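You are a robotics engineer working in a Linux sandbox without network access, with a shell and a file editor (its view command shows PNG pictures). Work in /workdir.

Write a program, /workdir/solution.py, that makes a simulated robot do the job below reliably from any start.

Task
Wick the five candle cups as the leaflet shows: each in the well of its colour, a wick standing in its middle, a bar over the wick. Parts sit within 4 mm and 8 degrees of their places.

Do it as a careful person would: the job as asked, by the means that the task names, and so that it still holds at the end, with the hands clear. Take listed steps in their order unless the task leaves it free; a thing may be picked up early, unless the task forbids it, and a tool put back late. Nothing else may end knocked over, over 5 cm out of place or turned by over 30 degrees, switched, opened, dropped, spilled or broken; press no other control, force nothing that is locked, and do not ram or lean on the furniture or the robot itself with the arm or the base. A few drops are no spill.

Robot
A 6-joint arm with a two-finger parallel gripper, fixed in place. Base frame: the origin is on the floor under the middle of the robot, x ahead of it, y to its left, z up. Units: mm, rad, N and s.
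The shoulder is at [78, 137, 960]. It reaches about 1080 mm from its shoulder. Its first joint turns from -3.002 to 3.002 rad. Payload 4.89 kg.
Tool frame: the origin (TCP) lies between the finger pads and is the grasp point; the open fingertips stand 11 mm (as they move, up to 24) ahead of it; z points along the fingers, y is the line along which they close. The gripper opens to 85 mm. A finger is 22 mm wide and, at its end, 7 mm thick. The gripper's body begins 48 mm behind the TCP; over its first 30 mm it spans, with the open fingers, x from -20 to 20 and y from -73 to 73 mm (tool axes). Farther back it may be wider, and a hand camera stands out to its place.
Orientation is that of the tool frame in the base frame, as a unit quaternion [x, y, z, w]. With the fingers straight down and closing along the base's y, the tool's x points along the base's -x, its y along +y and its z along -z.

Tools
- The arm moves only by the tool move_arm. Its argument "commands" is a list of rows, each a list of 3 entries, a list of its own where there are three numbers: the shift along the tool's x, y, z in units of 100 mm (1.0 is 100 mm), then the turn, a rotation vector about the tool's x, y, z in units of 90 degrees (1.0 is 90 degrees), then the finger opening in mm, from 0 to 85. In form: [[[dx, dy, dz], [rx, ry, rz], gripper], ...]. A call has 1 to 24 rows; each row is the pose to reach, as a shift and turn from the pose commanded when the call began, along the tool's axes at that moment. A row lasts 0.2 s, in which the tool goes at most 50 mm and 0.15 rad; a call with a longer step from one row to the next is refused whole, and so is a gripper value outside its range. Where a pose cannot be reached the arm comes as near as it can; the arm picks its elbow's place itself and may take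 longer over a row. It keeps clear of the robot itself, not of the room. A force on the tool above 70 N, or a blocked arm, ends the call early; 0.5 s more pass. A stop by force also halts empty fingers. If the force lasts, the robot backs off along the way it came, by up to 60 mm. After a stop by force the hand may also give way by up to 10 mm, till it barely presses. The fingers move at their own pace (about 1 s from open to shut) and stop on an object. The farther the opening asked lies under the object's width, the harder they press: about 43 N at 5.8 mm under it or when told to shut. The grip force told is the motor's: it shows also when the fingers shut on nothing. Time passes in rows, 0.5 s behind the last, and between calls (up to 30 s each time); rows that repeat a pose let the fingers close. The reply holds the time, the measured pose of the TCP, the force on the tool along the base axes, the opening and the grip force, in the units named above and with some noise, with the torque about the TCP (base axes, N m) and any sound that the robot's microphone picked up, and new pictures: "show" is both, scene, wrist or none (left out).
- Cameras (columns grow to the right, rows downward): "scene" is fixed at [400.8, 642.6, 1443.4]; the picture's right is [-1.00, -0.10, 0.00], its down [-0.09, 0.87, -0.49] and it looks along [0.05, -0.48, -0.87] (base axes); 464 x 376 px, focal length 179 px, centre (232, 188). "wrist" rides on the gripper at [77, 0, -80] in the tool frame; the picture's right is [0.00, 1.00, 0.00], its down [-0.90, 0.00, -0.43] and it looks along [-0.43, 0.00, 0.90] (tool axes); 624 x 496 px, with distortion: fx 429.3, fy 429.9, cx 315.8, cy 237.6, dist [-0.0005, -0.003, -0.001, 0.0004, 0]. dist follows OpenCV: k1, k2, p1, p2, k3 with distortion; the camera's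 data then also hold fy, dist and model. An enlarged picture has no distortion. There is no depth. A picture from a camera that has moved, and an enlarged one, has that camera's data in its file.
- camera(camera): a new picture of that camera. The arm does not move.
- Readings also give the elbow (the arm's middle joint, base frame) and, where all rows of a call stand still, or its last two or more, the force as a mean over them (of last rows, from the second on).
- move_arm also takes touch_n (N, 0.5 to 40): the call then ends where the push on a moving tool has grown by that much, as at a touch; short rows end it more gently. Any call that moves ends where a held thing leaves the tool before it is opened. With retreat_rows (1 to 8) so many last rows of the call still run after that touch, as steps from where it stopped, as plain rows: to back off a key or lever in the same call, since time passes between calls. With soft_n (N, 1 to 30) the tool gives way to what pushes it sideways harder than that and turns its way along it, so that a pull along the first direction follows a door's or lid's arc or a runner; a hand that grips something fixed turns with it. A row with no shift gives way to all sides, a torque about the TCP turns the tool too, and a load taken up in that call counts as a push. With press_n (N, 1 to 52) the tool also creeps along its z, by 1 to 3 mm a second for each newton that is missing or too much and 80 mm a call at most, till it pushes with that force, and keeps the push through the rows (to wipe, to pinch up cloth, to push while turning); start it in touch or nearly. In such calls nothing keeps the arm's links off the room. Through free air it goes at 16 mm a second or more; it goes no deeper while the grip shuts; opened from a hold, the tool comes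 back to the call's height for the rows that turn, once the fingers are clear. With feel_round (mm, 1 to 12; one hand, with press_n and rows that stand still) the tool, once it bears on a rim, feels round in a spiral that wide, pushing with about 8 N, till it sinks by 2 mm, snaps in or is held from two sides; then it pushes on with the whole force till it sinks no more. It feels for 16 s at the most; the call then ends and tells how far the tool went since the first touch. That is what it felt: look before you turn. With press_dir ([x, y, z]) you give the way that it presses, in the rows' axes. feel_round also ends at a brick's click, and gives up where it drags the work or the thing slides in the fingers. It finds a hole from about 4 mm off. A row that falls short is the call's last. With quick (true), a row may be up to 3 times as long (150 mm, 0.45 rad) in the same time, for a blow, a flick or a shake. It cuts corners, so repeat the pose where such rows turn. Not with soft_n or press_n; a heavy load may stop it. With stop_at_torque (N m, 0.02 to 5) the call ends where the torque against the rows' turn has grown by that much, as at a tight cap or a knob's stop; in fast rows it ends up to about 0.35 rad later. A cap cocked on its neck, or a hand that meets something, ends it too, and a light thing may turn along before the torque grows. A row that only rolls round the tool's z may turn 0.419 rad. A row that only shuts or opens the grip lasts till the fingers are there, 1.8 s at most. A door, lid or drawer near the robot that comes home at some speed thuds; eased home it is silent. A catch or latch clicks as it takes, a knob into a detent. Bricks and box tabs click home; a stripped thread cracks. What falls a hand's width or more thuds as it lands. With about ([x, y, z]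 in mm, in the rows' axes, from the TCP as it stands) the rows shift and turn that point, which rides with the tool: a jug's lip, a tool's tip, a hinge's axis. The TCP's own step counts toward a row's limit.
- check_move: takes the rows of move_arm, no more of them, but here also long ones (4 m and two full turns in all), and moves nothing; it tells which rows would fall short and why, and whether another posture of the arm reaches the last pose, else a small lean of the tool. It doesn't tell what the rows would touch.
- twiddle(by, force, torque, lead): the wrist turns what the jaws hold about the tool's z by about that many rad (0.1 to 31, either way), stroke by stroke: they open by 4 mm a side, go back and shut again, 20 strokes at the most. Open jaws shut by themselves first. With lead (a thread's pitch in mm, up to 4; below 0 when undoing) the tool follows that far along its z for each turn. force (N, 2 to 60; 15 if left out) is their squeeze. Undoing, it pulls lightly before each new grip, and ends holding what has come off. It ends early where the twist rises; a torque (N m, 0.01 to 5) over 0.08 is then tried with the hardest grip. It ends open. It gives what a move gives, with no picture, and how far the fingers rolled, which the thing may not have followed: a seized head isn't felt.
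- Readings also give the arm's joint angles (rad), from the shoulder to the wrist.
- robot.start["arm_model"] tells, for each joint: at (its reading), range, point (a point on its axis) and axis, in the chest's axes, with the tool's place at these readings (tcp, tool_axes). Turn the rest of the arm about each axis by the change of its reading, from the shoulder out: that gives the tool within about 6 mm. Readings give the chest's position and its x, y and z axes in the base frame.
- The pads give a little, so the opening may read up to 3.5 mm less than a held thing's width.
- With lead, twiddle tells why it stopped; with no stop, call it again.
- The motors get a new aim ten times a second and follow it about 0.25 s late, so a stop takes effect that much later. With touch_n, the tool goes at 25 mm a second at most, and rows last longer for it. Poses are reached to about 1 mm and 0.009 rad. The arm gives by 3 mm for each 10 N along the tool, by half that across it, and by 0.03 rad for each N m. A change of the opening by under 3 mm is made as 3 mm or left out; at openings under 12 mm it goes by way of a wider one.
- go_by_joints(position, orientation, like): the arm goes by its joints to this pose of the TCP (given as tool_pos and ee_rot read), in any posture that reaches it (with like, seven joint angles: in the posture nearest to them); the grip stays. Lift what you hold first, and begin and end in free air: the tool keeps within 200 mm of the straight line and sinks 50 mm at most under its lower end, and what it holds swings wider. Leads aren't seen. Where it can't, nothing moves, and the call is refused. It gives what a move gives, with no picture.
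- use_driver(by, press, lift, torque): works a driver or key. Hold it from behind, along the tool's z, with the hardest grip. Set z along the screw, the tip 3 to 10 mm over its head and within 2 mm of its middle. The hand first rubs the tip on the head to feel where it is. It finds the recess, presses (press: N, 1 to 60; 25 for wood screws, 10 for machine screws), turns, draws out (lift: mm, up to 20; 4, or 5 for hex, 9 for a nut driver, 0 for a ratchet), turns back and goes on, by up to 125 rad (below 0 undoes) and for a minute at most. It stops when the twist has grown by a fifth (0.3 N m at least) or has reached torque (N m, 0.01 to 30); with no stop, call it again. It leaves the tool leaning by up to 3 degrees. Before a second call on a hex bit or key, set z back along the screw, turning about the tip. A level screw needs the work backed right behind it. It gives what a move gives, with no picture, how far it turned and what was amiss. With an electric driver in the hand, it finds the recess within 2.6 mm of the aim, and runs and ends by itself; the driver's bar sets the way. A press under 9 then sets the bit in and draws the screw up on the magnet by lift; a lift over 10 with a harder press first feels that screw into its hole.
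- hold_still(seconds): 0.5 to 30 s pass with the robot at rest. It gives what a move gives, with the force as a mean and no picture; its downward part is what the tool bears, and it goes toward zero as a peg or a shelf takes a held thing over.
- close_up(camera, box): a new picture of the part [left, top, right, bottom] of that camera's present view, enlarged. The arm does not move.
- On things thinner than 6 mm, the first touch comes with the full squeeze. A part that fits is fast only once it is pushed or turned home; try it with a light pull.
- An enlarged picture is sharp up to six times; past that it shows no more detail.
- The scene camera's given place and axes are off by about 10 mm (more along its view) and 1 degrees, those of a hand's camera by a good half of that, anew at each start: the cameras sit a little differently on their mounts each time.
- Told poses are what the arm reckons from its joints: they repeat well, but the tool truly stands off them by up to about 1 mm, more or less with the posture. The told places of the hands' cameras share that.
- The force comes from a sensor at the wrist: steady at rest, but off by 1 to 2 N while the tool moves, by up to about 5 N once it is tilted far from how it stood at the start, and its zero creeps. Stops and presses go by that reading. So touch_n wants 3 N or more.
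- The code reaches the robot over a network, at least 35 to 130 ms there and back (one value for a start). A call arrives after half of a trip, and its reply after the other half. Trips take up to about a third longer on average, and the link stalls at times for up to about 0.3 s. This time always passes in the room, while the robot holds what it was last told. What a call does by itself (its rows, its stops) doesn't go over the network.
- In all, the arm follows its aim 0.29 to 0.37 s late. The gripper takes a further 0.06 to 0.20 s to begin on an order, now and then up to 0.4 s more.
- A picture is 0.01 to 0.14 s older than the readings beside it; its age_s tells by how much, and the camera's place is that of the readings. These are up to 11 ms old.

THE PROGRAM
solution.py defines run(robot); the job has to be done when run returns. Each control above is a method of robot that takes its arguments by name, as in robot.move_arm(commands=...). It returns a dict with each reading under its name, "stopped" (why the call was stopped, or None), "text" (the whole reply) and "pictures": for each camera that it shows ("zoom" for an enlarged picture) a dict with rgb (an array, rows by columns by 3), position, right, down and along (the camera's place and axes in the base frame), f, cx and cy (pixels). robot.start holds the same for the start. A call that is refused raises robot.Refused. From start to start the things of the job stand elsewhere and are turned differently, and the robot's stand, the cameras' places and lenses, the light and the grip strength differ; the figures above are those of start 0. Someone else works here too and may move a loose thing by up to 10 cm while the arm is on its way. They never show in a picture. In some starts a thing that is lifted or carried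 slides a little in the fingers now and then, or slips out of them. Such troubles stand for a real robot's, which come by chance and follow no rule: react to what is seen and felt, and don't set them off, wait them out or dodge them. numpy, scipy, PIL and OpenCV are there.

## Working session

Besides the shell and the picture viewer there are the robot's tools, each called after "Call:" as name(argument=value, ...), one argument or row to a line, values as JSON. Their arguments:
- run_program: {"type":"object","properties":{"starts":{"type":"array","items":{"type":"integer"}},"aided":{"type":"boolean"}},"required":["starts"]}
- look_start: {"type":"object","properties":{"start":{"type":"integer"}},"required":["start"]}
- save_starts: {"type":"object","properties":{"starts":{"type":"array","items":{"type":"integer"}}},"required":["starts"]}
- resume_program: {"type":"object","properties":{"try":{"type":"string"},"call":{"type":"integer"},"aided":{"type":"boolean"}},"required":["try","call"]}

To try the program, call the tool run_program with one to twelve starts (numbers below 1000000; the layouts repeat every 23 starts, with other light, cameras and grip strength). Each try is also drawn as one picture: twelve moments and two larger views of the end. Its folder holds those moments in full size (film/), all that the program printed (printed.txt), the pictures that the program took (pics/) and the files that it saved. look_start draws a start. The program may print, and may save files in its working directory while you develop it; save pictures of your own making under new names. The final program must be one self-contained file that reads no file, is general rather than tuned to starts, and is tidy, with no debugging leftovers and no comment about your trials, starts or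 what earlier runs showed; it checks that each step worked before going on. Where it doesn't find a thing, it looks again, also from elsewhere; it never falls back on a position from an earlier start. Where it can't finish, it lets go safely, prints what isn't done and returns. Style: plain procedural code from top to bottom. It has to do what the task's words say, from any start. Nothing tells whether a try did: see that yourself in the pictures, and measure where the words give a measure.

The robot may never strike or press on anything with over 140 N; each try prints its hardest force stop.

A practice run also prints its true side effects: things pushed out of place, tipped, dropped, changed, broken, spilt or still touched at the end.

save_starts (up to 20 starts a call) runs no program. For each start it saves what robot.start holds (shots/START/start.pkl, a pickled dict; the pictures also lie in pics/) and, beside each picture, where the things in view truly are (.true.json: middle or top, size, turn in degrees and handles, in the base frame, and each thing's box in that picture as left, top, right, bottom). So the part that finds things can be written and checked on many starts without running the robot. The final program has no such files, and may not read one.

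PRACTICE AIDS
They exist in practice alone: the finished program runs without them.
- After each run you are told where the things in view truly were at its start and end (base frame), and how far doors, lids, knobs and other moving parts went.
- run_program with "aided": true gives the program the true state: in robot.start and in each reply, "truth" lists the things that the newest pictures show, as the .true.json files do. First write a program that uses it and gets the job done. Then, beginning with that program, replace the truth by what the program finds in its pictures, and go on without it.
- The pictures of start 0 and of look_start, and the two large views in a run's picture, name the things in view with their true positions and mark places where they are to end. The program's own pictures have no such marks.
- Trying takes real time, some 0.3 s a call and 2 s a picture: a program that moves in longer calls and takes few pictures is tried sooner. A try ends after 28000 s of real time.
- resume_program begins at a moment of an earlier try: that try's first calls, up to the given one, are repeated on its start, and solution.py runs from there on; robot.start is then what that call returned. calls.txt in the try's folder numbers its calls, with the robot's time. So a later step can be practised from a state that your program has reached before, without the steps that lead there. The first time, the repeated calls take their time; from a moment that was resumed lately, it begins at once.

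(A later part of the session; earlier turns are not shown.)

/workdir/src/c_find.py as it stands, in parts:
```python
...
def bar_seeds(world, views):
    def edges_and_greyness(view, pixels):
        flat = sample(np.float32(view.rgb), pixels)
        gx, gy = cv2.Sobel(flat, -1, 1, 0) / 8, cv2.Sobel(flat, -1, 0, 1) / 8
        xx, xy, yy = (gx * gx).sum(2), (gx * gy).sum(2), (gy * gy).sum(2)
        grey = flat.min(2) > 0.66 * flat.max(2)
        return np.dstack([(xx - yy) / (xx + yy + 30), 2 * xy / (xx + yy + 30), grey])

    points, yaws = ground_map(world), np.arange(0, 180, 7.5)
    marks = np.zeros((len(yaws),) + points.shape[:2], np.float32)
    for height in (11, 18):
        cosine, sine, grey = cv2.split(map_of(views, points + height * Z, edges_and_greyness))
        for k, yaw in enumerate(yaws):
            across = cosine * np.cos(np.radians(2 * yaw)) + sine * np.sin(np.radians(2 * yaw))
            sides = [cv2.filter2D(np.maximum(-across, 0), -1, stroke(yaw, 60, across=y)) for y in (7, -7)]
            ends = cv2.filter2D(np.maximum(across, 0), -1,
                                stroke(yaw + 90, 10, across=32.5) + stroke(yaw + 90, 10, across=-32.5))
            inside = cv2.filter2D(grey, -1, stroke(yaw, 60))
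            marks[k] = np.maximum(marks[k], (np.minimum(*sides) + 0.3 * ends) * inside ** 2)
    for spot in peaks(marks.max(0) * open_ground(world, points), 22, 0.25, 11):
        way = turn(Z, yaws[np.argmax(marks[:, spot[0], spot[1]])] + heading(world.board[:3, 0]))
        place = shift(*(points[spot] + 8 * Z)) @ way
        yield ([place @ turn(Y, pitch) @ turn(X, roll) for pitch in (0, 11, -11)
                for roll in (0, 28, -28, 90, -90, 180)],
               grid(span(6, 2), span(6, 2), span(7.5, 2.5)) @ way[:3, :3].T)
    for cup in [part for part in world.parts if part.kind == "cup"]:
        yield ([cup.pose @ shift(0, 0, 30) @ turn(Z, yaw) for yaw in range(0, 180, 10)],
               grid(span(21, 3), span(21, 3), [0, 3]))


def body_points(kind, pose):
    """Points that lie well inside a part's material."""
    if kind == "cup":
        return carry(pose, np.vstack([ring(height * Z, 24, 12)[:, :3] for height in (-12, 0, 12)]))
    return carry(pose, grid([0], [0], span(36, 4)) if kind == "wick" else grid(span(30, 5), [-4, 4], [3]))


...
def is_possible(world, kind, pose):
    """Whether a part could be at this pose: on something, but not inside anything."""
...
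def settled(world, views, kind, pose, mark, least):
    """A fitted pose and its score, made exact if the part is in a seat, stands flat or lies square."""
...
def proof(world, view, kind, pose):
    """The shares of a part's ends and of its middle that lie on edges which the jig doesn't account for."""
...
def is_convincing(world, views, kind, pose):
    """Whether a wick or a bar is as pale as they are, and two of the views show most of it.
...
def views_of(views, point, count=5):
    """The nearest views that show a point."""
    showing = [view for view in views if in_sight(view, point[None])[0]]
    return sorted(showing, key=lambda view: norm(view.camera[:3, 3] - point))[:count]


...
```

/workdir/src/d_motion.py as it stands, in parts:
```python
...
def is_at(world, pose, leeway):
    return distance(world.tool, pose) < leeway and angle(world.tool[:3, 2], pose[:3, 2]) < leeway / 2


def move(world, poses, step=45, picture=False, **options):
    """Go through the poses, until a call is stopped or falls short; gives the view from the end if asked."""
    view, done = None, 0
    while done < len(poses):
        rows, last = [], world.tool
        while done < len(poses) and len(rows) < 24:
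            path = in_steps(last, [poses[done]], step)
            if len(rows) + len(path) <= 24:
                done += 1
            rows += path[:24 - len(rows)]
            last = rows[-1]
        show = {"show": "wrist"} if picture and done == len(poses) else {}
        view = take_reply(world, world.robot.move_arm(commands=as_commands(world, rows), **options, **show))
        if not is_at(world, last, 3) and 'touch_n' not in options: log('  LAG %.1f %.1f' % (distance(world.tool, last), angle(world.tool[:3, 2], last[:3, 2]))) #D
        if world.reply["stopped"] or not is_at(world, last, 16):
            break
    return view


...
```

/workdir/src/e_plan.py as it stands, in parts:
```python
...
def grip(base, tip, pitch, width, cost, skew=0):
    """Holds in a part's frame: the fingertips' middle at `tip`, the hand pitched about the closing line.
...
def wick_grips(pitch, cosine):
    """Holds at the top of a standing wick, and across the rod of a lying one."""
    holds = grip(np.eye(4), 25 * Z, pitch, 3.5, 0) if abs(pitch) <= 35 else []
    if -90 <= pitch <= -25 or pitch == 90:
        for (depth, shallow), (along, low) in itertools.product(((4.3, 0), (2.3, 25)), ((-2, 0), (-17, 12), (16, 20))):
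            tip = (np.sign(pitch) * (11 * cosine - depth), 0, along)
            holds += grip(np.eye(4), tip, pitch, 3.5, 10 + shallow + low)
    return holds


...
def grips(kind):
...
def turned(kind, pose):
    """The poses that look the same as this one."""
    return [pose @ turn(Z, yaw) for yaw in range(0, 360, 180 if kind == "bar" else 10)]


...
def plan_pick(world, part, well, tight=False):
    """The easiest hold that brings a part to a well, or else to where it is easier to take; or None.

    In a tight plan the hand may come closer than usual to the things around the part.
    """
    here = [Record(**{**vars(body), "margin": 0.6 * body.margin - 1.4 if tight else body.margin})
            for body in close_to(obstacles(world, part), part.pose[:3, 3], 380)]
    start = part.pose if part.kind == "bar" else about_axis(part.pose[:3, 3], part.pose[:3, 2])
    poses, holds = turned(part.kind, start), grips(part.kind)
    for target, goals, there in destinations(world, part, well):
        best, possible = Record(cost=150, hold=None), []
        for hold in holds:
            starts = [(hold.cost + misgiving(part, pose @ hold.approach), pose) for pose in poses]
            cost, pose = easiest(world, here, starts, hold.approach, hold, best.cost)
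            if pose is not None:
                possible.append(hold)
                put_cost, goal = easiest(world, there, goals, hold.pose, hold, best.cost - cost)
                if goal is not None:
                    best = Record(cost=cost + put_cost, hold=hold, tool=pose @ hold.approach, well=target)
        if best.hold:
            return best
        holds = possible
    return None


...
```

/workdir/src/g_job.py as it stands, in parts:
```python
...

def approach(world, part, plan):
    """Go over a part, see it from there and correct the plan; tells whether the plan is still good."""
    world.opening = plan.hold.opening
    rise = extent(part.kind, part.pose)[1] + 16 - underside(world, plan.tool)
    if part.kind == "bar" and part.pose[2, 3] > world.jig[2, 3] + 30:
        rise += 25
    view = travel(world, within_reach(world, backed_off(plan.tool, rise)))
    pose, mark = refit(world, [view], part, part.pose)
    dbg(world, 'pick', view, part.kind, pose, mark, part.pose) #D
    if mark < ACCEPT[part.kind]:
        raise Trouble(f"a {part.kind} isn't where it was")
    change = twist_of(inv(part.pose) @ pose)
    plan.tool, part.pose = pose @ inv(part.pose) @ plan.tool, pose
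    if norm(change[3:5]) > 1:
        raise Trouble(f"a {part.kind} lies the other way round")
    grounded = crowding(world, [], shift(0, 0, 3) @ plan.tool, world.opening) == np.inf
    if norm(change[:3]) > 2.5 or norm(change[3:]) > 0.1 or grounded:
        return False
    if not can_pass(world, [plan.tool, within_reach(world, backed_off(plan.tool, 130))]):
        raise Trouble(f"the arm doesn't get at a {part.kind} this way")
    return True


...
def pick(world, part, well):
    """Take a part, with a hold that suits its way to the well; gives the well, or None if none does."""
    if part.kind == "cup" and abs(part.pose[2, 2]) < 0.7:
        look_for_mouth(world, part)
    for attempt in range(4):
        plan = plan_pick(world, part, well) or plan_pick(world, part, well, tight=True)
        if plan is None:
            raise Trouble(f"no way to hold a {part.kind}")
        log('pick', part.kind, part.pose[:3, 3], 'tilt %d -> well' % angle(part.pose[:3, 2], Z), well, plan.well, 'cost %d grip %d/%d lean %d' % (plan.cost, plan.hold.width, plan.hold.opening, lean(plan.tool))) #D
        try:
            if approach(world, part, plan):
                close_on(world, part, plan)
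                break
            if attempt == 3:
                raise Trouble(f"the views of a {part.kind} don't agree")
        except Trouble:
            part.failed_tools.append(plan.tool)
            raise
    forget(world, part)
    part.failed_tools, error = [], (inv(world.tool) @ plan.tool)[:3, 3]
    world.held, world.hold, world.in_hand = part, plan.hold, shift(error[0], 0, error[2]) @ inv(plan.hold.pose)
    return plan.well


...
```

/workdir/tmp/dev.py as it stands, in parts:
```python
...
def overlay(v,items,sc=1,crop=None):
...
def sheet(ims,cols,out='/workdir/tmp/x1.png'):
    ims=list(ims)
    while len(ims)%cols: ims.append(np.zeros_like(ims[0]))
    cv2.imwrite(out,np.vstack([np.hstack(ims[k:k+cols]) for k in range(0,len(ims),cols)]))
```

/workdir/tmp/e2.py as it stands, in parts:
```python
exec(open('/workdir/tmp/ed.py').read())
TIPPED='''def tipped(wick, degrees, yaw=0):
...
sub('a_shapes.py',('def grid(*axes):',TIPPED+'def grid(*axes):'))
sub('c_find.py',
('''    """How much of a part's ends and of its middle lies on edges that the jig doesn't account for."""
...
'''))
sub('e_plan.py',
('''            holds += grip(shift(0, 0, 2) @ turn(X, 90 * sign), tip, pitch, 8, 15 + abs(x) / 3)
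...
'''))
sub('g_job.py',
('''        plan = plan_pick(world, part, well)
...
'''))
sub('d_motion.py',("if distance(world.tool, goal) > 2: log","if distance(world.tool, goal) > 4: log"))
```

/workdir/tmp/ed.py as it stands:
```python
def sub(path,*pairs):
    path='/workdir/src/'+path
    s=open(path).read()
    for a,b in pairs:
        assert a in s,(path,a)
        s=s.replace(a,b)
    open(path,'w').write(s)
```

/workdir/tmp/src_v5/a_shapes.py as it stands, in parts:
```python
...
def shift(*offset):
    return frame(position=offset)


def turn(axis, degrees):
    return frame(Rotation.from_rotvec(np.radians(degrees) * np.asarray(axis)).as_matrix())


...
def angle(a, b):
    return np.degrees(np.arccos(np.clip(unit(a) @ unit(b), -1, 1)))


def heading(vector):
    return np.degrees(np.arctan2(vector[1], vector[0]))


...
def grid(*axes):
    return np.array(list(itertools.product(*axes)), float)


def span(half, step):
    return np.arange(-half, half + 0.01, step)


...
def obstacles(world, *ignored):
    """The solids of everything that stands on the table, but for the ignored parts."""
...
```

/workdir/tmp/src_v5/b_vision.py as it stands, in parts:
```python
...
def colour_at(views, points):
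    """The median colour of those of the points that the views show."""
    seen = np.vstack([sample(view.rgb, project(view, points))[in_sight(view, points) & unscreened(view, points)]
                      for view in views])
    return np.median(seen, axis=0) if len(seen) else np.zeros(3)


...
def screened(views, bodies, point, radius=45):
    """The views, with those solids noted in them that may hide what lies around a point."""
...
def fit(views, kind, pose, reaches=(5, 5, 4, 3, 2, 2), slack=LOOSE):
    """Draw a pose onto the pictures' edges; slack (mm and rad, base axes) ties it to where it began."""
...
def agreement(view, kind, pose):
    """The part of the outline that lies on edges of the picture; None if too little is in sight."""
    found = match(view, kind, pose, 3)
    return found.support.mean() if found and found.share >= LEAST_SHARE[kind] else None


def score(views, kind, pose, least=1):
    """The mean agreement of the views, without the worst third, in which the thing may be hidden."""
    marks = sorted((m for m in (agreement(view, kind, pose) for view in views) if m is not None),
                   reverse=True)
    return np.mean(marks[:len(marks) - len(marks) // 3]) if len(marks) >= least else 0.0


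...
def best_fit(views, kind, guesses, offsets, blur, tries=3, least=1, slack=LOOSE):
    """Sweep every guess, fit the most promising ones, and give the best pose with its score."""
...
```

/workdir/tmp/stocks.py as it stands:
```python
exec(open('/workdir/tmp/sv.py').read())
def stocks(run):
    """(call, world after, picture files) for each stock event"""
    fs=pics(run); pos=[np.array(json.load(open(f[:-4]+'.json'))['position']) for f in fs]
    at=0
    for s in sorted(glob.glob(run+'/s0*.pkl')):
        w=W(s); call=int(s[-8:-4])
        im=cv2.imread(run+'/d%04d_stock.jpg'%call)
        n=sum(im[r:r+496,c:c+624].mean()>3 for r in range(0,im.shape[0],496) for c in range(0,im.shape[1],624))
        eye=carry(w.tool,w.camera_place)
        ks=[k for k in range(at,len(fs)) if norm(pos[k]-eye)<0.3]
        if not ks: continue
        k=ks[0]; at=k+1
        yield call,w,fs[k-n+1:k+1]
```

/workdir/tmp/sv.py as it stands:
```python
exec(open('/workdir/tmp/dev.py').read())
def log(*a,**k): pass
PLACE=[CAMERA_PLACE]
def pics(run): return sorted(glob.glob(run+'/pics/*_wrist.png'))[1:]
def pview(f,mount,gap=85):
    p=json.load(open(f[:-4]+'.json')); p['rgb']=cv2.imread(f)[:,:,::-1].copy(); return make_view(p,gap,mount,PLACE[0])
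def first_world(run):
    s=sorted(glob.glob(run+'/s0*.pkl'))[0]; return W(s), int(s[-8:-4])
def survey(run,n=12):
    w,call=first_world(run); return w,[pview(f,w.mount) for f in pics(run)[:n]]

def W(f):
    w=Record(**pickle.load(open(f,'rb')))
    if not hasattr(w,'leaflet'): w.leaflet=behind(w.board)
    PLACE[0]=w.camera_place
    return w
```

View /workdir/tmp/x1.png

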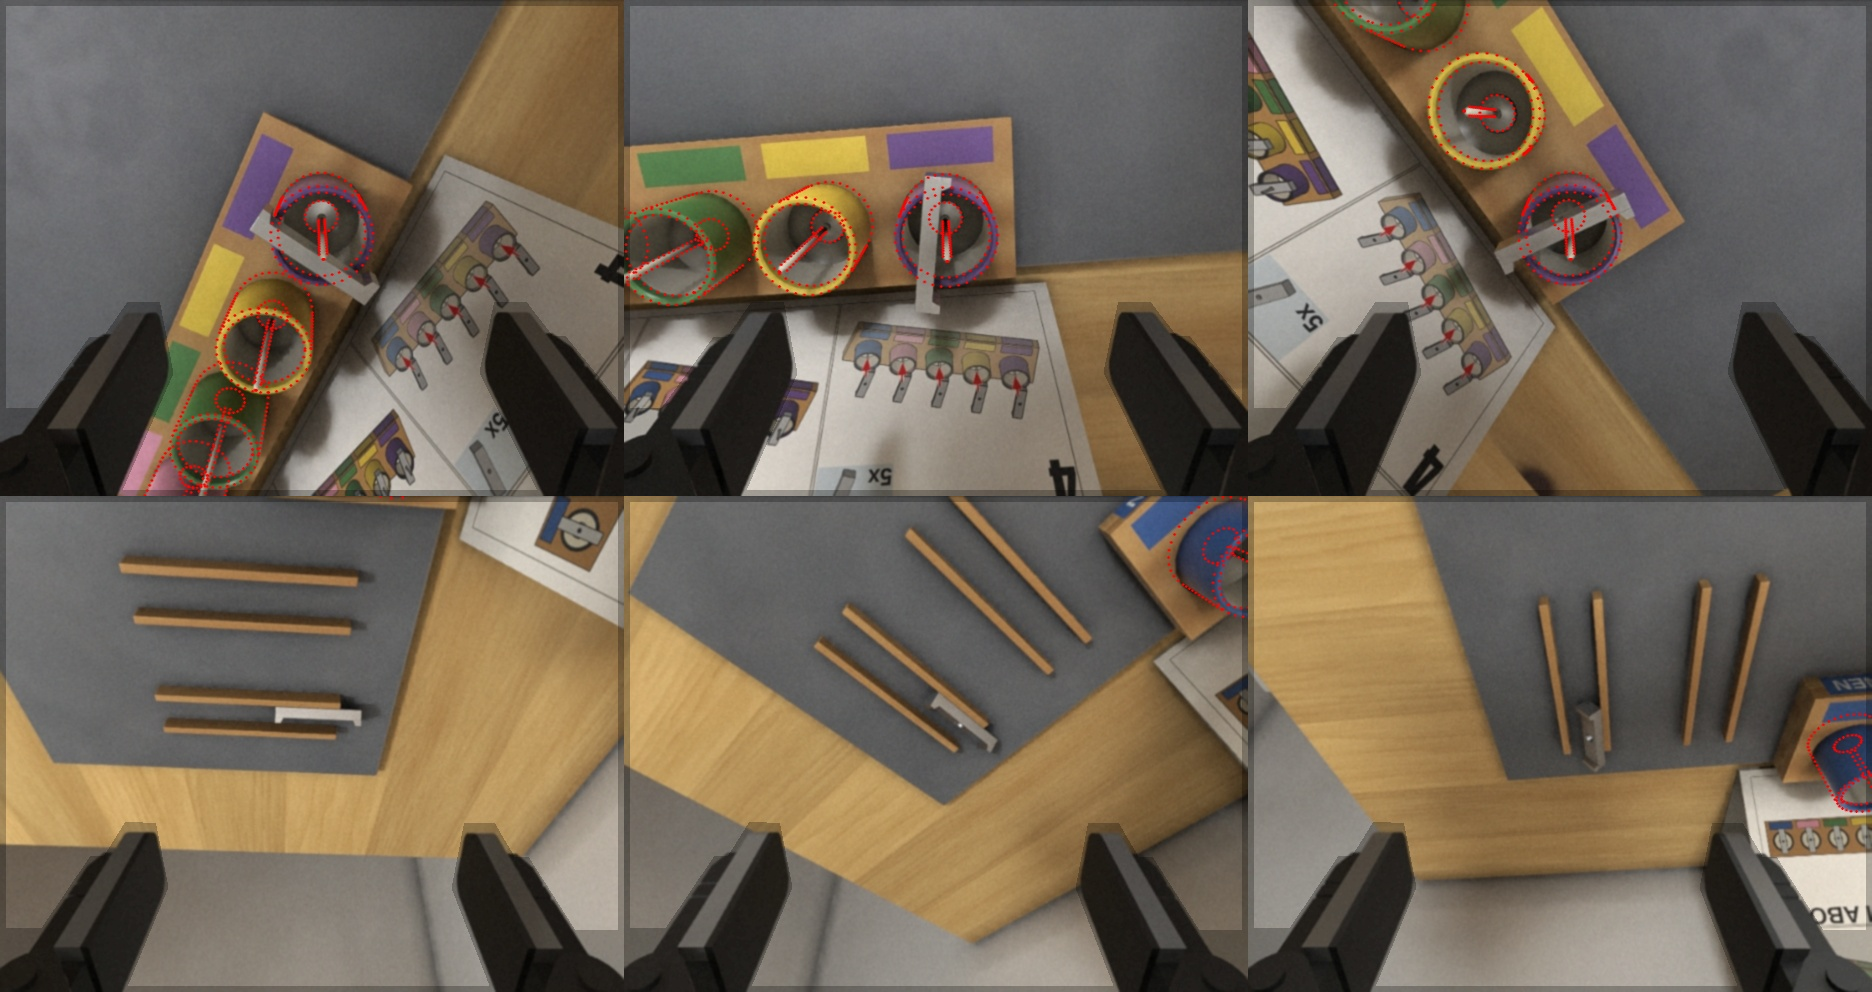

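```bash
cd /workdir && cat > tmp/t58.py <<'EOF'
exec(open('/workdir/tmp/stocks.py').read())
run,calls,xy=sys.argv[1],[int(c) for c in sys.argv[2].split(',')],np.array(eval(sys.argv[3]))
ims=[]
for call,w,fs in stocks(run):
    if call not in calls: continue
    w.held=None
    views=[pview(f,w.mount) for f in fs]; bodies=obstacles(w); t=time.time()
    for guesses,offsets in bar_seeds(w,views):
        p0=guesses[0][:3,3]
        if norm(p0[:2]-xy)>40: continue
        near=screened(views_of(views,p0),bodies,p0)
        if len(near)<2: print('few views'); continue
        pose,mark=best_fit(near,'bar',guesses,offsets,1.2,tries=8,least=2)
        pose,mark=settled(w,near,'bar',pose,mark,2)
        pr=np.array([proof(w,v,'bar',pose) for v in near])
        print(call,p0,'->',pose[:3,3],'hd %.0f tilt %.0f mark %.2f'%(heading(pose[:3,0]),angle(pose[:3,2],Z),mark),[agreement(v,'bar',pose) and round(agreement(v,'bar',pose),2) for v in near],'conv',is_convincing(w,near,'bar',pose),np.sqrt(pr.prod(1)).round(2).tolist(),colour_at(near,body_points('bar',pose)),'poss',is_possible(w,'bar',pose))
        ims+=[overlay(v,[('bar',pose)],3,(pose,360)) for v in near[:3]]
    print('time %.1f'%(time.time()-t))
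if ims: sheet(ims[:15],5)
EOF
python tmp/t58.py runs/023_start20 277,294 '(762,685)'
```

```text
277 [747.5 674.3 757.5] -> [749.2 672.9 756.6] hd 90 tilt 0 mark 0.49 [np.float64(0.55), np.float64(0.33), np.float64(0.42)] conv False [0.45, 0.27, 0.38] [136.5 130.  120. ] poss True
277 [759.5 672.7 757.5] -> [753.9 671.3 748.7] hd 90 tilt 90 mark 0.46 [np.float64(0.51), np.float64(0.19), np.float64(0.41)] conv False [0.33, 0.15, 0.37] [117. 113. 109.] poss False
277 [779.1 698.2 757.5] -> [780. 701. 761.] hd 4 tilt 0 mark 0.27 [np.float64(0.24), np.float64(0.12), np.float64(0.23)] conv False [0.14, 0.1, 0.22] [90.5 90.5 90. ] poss True
time 3.6
294 [744.5 674.3 757.5] -> [741.4 672.9 766.2] hd 98 tilt 90 mark 0.38 [np.float64(0.26), np.float64(0.31), np.float64(0.54), np.float64(0.21), np.float64(0.4)] conv False [0.23, 0.26, 0.49, 0.21, 0.19] [140.5 116.5  84. ] poss True
time 5.2
```

```bash
cd /workdir && cat > tmp/t59.py <<'EOF'
exec(open('/workdir/tmp/stocks.py').read())
ims=[]
for call,w,fs in stocks('runs/023_start20'):
    if call!=277: continue
    views=screened([pview(f,w.mount) for f in fs],obstacles(w),np.array([750,673,757.]))
    res=[]
    for x in range(744,762,3):
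      for y in (668,674,680,686):
        for roll in (90,-90):
            p=fit(views,'bar',shift(x,y,757.5)@turn(Z,90)@turn(X,roll))
            res.append((score(views,'bar',p,2),roll,p))
    res.sort(key=lambda r:-r[0])
    for m,roll,p in res[:5]: print('%.2f'%m,roll,p[:3,3],heading(p[:3,0]),angle(p[:3,2],Z),[agreement(v,'bar',p) for v in views])
    p=res[0][2]
    print(is_convincing(w,views,'bar',p),np.sqrt(np.array([proof(w,v,'bar',p) for v in views]).prod(1)))
    sheet([overlay(v,i,4,(p,500)) for i in ([('bar',p)],[]) for v in views],3)
EOF
python tmp/t59.py
```

```text
0.51 -90 [746.2 672.9 758.8] 90.81082274668987 95.04887985112848 [np.float64(0.484185773720503), np.float64(0.5356154209382301), np.float64(0.3195218181882357)]
0.47 -90 [747.6 678.2 758.3] 91.03590864067031 104.25368581618312 [np.float64(0.44502563929973016), np.float64(0.4967085619427623), np.float64(0.30489054917205827)]
0.44 -90 [747.  672.7 758.9] 91.24633270621577 95.65411390983645 [np.float64(0.4482892286404758), np.float64(0.43658627729756094), np.float64(0.29365992456587536)]
0.39 -90 [753.7 673.  757.3] 89.58740882075863 86.7085014442223 [np.float64(0.3808510976309581), np.float64(0.3102224036599442), np.float64(0.39501305362189787)]
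0.37 90 [742.3 672.4 757.6] 88.79314477525992 89.1015463675747 [np.float64(0.29061097523666934), np.float64(0.37132404865245017), np.float64(0.37824385033102353)]
False [0.3 0.4 0.3]
```

View /workdir/tmp/x1.png

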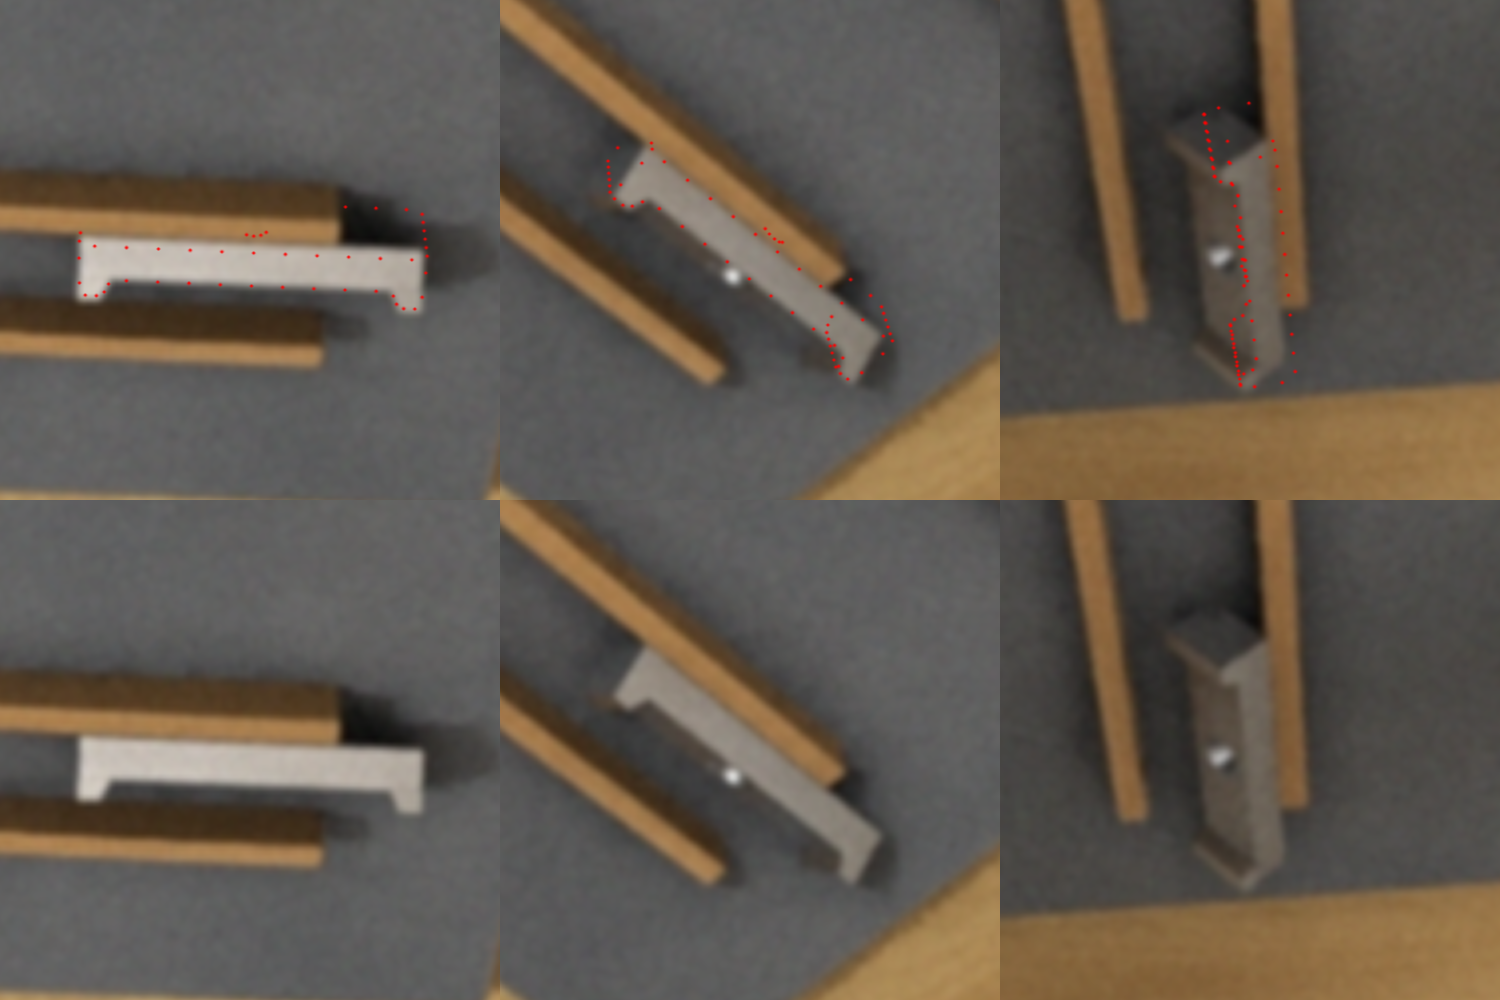

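```bash
cd /workdir && cat > tmp/e1.py <<'EOF'
exec(open('/workdir/tmp/ed.py').read())
sub('c_find.py',
('''        yield ([place @ turn(Y, pitch) @ turn(X, roll) for pitch in (0, 11, -11)
                for roll in (0, 28, -28, 90, -90, 180)],
''','''        yield ([place @ turn(X, roll) for roll in range(0, 360, 30)]
               + [place @ turn(Y, pitch) @ turn(X, roll) for pitch in (11, -11) for roll in (0, 28, -28, 90, -90, 180)],
'''),
('''        yield ([cup.pose @ shift(0, 0, 30) @ turn(Z, yaw) for yaw in range(0, 180, 10)],
               grid(span(21, 3), span(21, 3), [0, 3]))
''','''        yield ([cup.pose @ shift(0, 0, height) @ turn(Z, yaw) @ turn(X, roll) for yaw in range(0, 180, 10)
                for roll, height in ((0, 30), (0, 33), (90, 35.5), (-90, 35.5), (180, 33.5))],
               grid(span(21, 3), span(21, 3), [0]))
'''))
sub('e_plan.py',
('''        for (depth, shallow), (along, low) in itertools.product(((4.3, 0), (2.3, 25)), ((-2, 0), (-17, 12), (16, 20))):
            tip = (np.sign(pitch) * (11 * cosine - depth), 0, along)
            holds += grip(np.eye(4), tip, pitch, 3.5, 10 + shallow + low)
''','''        for along, cost in ((-2, 10), (-17, 22)):
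            holds += grip(np.eye(4), (np.sign(pitch) * (11 * cosine - 4.3), 0, along), pitch, 3.5, cost)
'''),
('''    In a tight plan the hand may come closer than usual to the things around the part.
''','''    In a tight plan the hold is shallower, and the hand may come closer than usual to the things around.
'''),
('''    poses, holds = turned(part.kind, start), grips(part.kind)
''','''    poses, holds = turned(part.kind, shift(0, 0, 2 if tight else 0) @ start), grips(part.kind)
'''))
sub('g_job.py',
('def approach(world, part, plan):','def approach(world, part, plan, leeway):'),
('if norm(change[:3]) > 2.5 or norm(change[3:]) > 0.1 or grounded:','if norm(change[:3]) > 2.5 * leeway or norm(change[3:]) > 0.1 * leeway or grounded:'),
('if approach(world, part, plan):','if approach(world, part, plan, leeway=1 + attempt / 2):'))
sub('d_motion.py',("if not is_at(world, last, 3) and 'touch_n' not in options:","if not is_at(world, last, 4.5) and 'touch_n' not in options and not world.reply['stopped']:"))
EOF
python tmp/e1.py; python tmp/t58.py runs/023_start20 277,294 '(762,685)'; python tmp/t58.py runs/023_start18 194,197 '(115,692)'; for f in runs/021_start12/s0161.pkl runs/021_start14/s0159.pkl; do python tmp/why.py $f wick 0; done;  python tmp/why.py $(ls runs/023_start9/s0*.pkl | sed -n 9p) bar 0;  python tmp/why.py runs/021_start16/s0254.pkl bar 0
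```

```text
277 [747.5 674.3 757.5] -> [751.  672.6 759.1] hd 90 tilt 128 mark 0.71 [np.float64(0.76), np.float64(0.59), np.float64(0.66)] conv True [0.55, 0.59, 0.66] [145.5 138.5 129. ] poss True
277 [759.5 672.7 757.5] -> [751.2 672.4 759.4] hd 90 tilt 130 mark 0.72 [np.float64(0.81), np.float64(0.59), np.float64(0.64)] conv True [0.63, 0.59, 0.64] [145.5 138.5 128.5] poss True
277 [779.1 698.2 757.5] -> [774.4 696.7 766.1] hd 4 tilt 1 mark 0.27 [np.float64(0.26), np.float64(0.13), np.float64(0.27)] conv False [0.22, 0.12, 0.27] [90.5 90.  89.5] poss True
time 3.9
294 [744.5 674.3 757.5] -> [741.4 672.9 766.2] hd 98 tilt 90 mark 0.38 [np.float64(0.26), np.float64(0.31), np.float64(0.54), np.float64(0.21), np.float64(0.4)] conv False [0.23, 0.26, 0.49, 0.21, 0.19] [140.5 116.5  84. ] poss True
time 4.9
194 [126.1 719.4 783.4] -> [130.4 715.2 786.5] hd 77 tilt 25 mark 0.39 [np.float64(0.36), np.float64(0.21), np.float64(0.42)] conv False [0.17, 0.13, 0.24] [88. 73. 69.] poss True
194 [111.7 690.6 820.9] -> [118.3 690.2 826.7] hd 81 tilt 89 mark 0.75 [np.float64(0.67), np.float64(0.67), np.float64(0.82)] conv True [0.67, 0.64, 0.78] [139. 132. 123.] poss True
time 4.0
197 [111.6 690.7 820.9] -> [118.3 690.3 826.8] hd 81 tilt 90 mark 0.76 [np.float64(0.72), np.float64(0.74), np.float64(0.77)] conv True [0.72, 0.73, 0.68] [137.  131.5 123.5] poss True
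time 3.4
wick [526.3 443.5 752.3] axis [0.26, -0.96, -0.13] board [ 271.8 -141.2    2.8] shoulder [ 60.    0.2 959.9] board heading -0.038937181802720995
[None, (52, None, 62)]
wick [197.6 513.2 755.1] axis [-0.44, -0.89, -0.09] board [ 91.7 -71.5   5.7] shoulder [ 60.3  -0.1 959.8] board heading -0.07560984244178522
[(12, None, 5), (12, None, 5)]
bar [454.  571.1 762.9] axis [-0.0, -0.0, 1.0] board [250.2 -15.   13.1] shoulder [ 60.   -0.1 960.1] board heading 0.017974609910236135
[(5, 0, 0), (5, 0, 0)]
bar [553.8 570.9 763.5] axis [-0.01, -0.0, 1.0] board [350.  -15.2  13.6] shoulder [ 60.   -0.1 960.1] board heading 0.017974609910236135
[(2, 0, 1), (1, 0, 1)]
bar [453.8 620.8 763.4] axis [-0.0, -0.0, 1.0] board [250.1  34.7  13.5] shoulder [ 60.   -0.1 960.1] board heading 0.017974609910236135
[(2, 0, 0), (1, 0, 0)]
bar [463.4 733.3 756. ] axis [-0.0, 0.0, 1.0] board [259.6 147.2   6.1] shoulder [ 60.   -0.1 960.1] board heading 0.017974609910236135
[(1, 0, 0), (1, 0, 0)]
bar [580.2 711.7 758. ] axis [0.89, 0.46, -0.0] board [376.4 125.6   8.2] shoulder [ 60.   -0.1 960.1] board heading 0.017974609910236135
[(62, None, 1), (62, None, 1)]
bar [558.9 779.1 746.3] axis [0.01, -0.02, 1.0] board [302.3 210.1  -3.2] shoulder [ 59.9   0.1 960. ] board heading -0.5665573834694876
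[None, None]
```

```bash
cd /workdir && ls src tmp | head -100 && wc -l src/*.py && cat tmp/build.py
```

```text
src:
a_shapes.py
b_vision.py
c_find.py
d_motion.py
e_plan.py
f_look.py
g_job.py
z_debug.py

tmp:
base.py
build.py
c0.log
c1.log
cal.pkl
cand0.pkl
cand1.pkl
core0.py
dev.py
dev_solution.py
e1.py
e2.py
e3.py
ed.py
ends.pkl
geo.py
lst.py
m_a.png
m_b.png
mc.py
mc_bar_1.pkl
mc_bar_2.pkl
mc_bar_3.pkl
mc_bar_4.pkl
mc_bar_5.pkl
mc_cup_1.pkl
mc_cup_2.pkl
mc_cup_3.pkl
mc_cup_4.pkl
mc_cup_5.pkl
mc_wick_1.pkl
mc_wick_10.pkl
mc_wick_11.pkl
mc_wick_12.pkl
mc_wick_13.pkl
mc_wick_2.pkl
mc_wick_3.pkl
mc_wick_4.pkl
mc_wick_5.pkl
mc_wick_6.pkl
mc_wick_7.pkl
mc_wick_8.pkl
mc_wick_9.pkl
mcb.txt
mcc.txt
mcw.txt
mk.py
mont.py
o46.txt
parts0.pkl
parts1.pkl
parts12.pkl
parts14.pkl
parts17.pkl
parts20.pkl
proofs.pkl
r1.pkl
r2.pkl
raw.py
res.pkl
sheet.py
spots.pkl
src_v0
src_v1
src_v2
src_v3
src_v4
src_v5
stocks.py
sv.py
t1.py
t10.py
t11.py
t12.py
t2.py
t20.py
t21.py
t22.py
t23.py
t24.py
t25.py
t26.py
t27.py
t28.py
t3.py
t30.py
t31.py
t32.py
t33.py
  277 src/a_shapes.py
  310 src/b_vision.py
  266 src/c_find.py
  240 src/d_motion.py
  188 src/e_plan.py
  193 src/f_look.py
  329 src/g_job.py
   73 src/z_debug.py
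 1876 total
import glob,sys
final=sys.argv[1:]==['final']
out=''
for f in sorted(glob.glob('/workdir/src/*.py')):
    if final and 'z_debug' in f: continue
    s=open(f).read()
    if final: s=''.join(l for l in s.splitlines(True) if not l.rstrip().endswith('#D'))
    out+=('\n' if out else '')+s
if sys.argv[1:2]==['resume']:
    import pickle; w=pickle.load(open(sorted(glob.glob(sys.argv[2]+'/s0*.pkl'))[0],'rb')); out=out.replace('RESUME = None','RESUME = %s'%[float(x) for x in w['shoulder']])
open('/workdir/solution.py','w').write(out)
compile(out,'solution.py','exec'); print(len(out.splitlines()),'lines')
```

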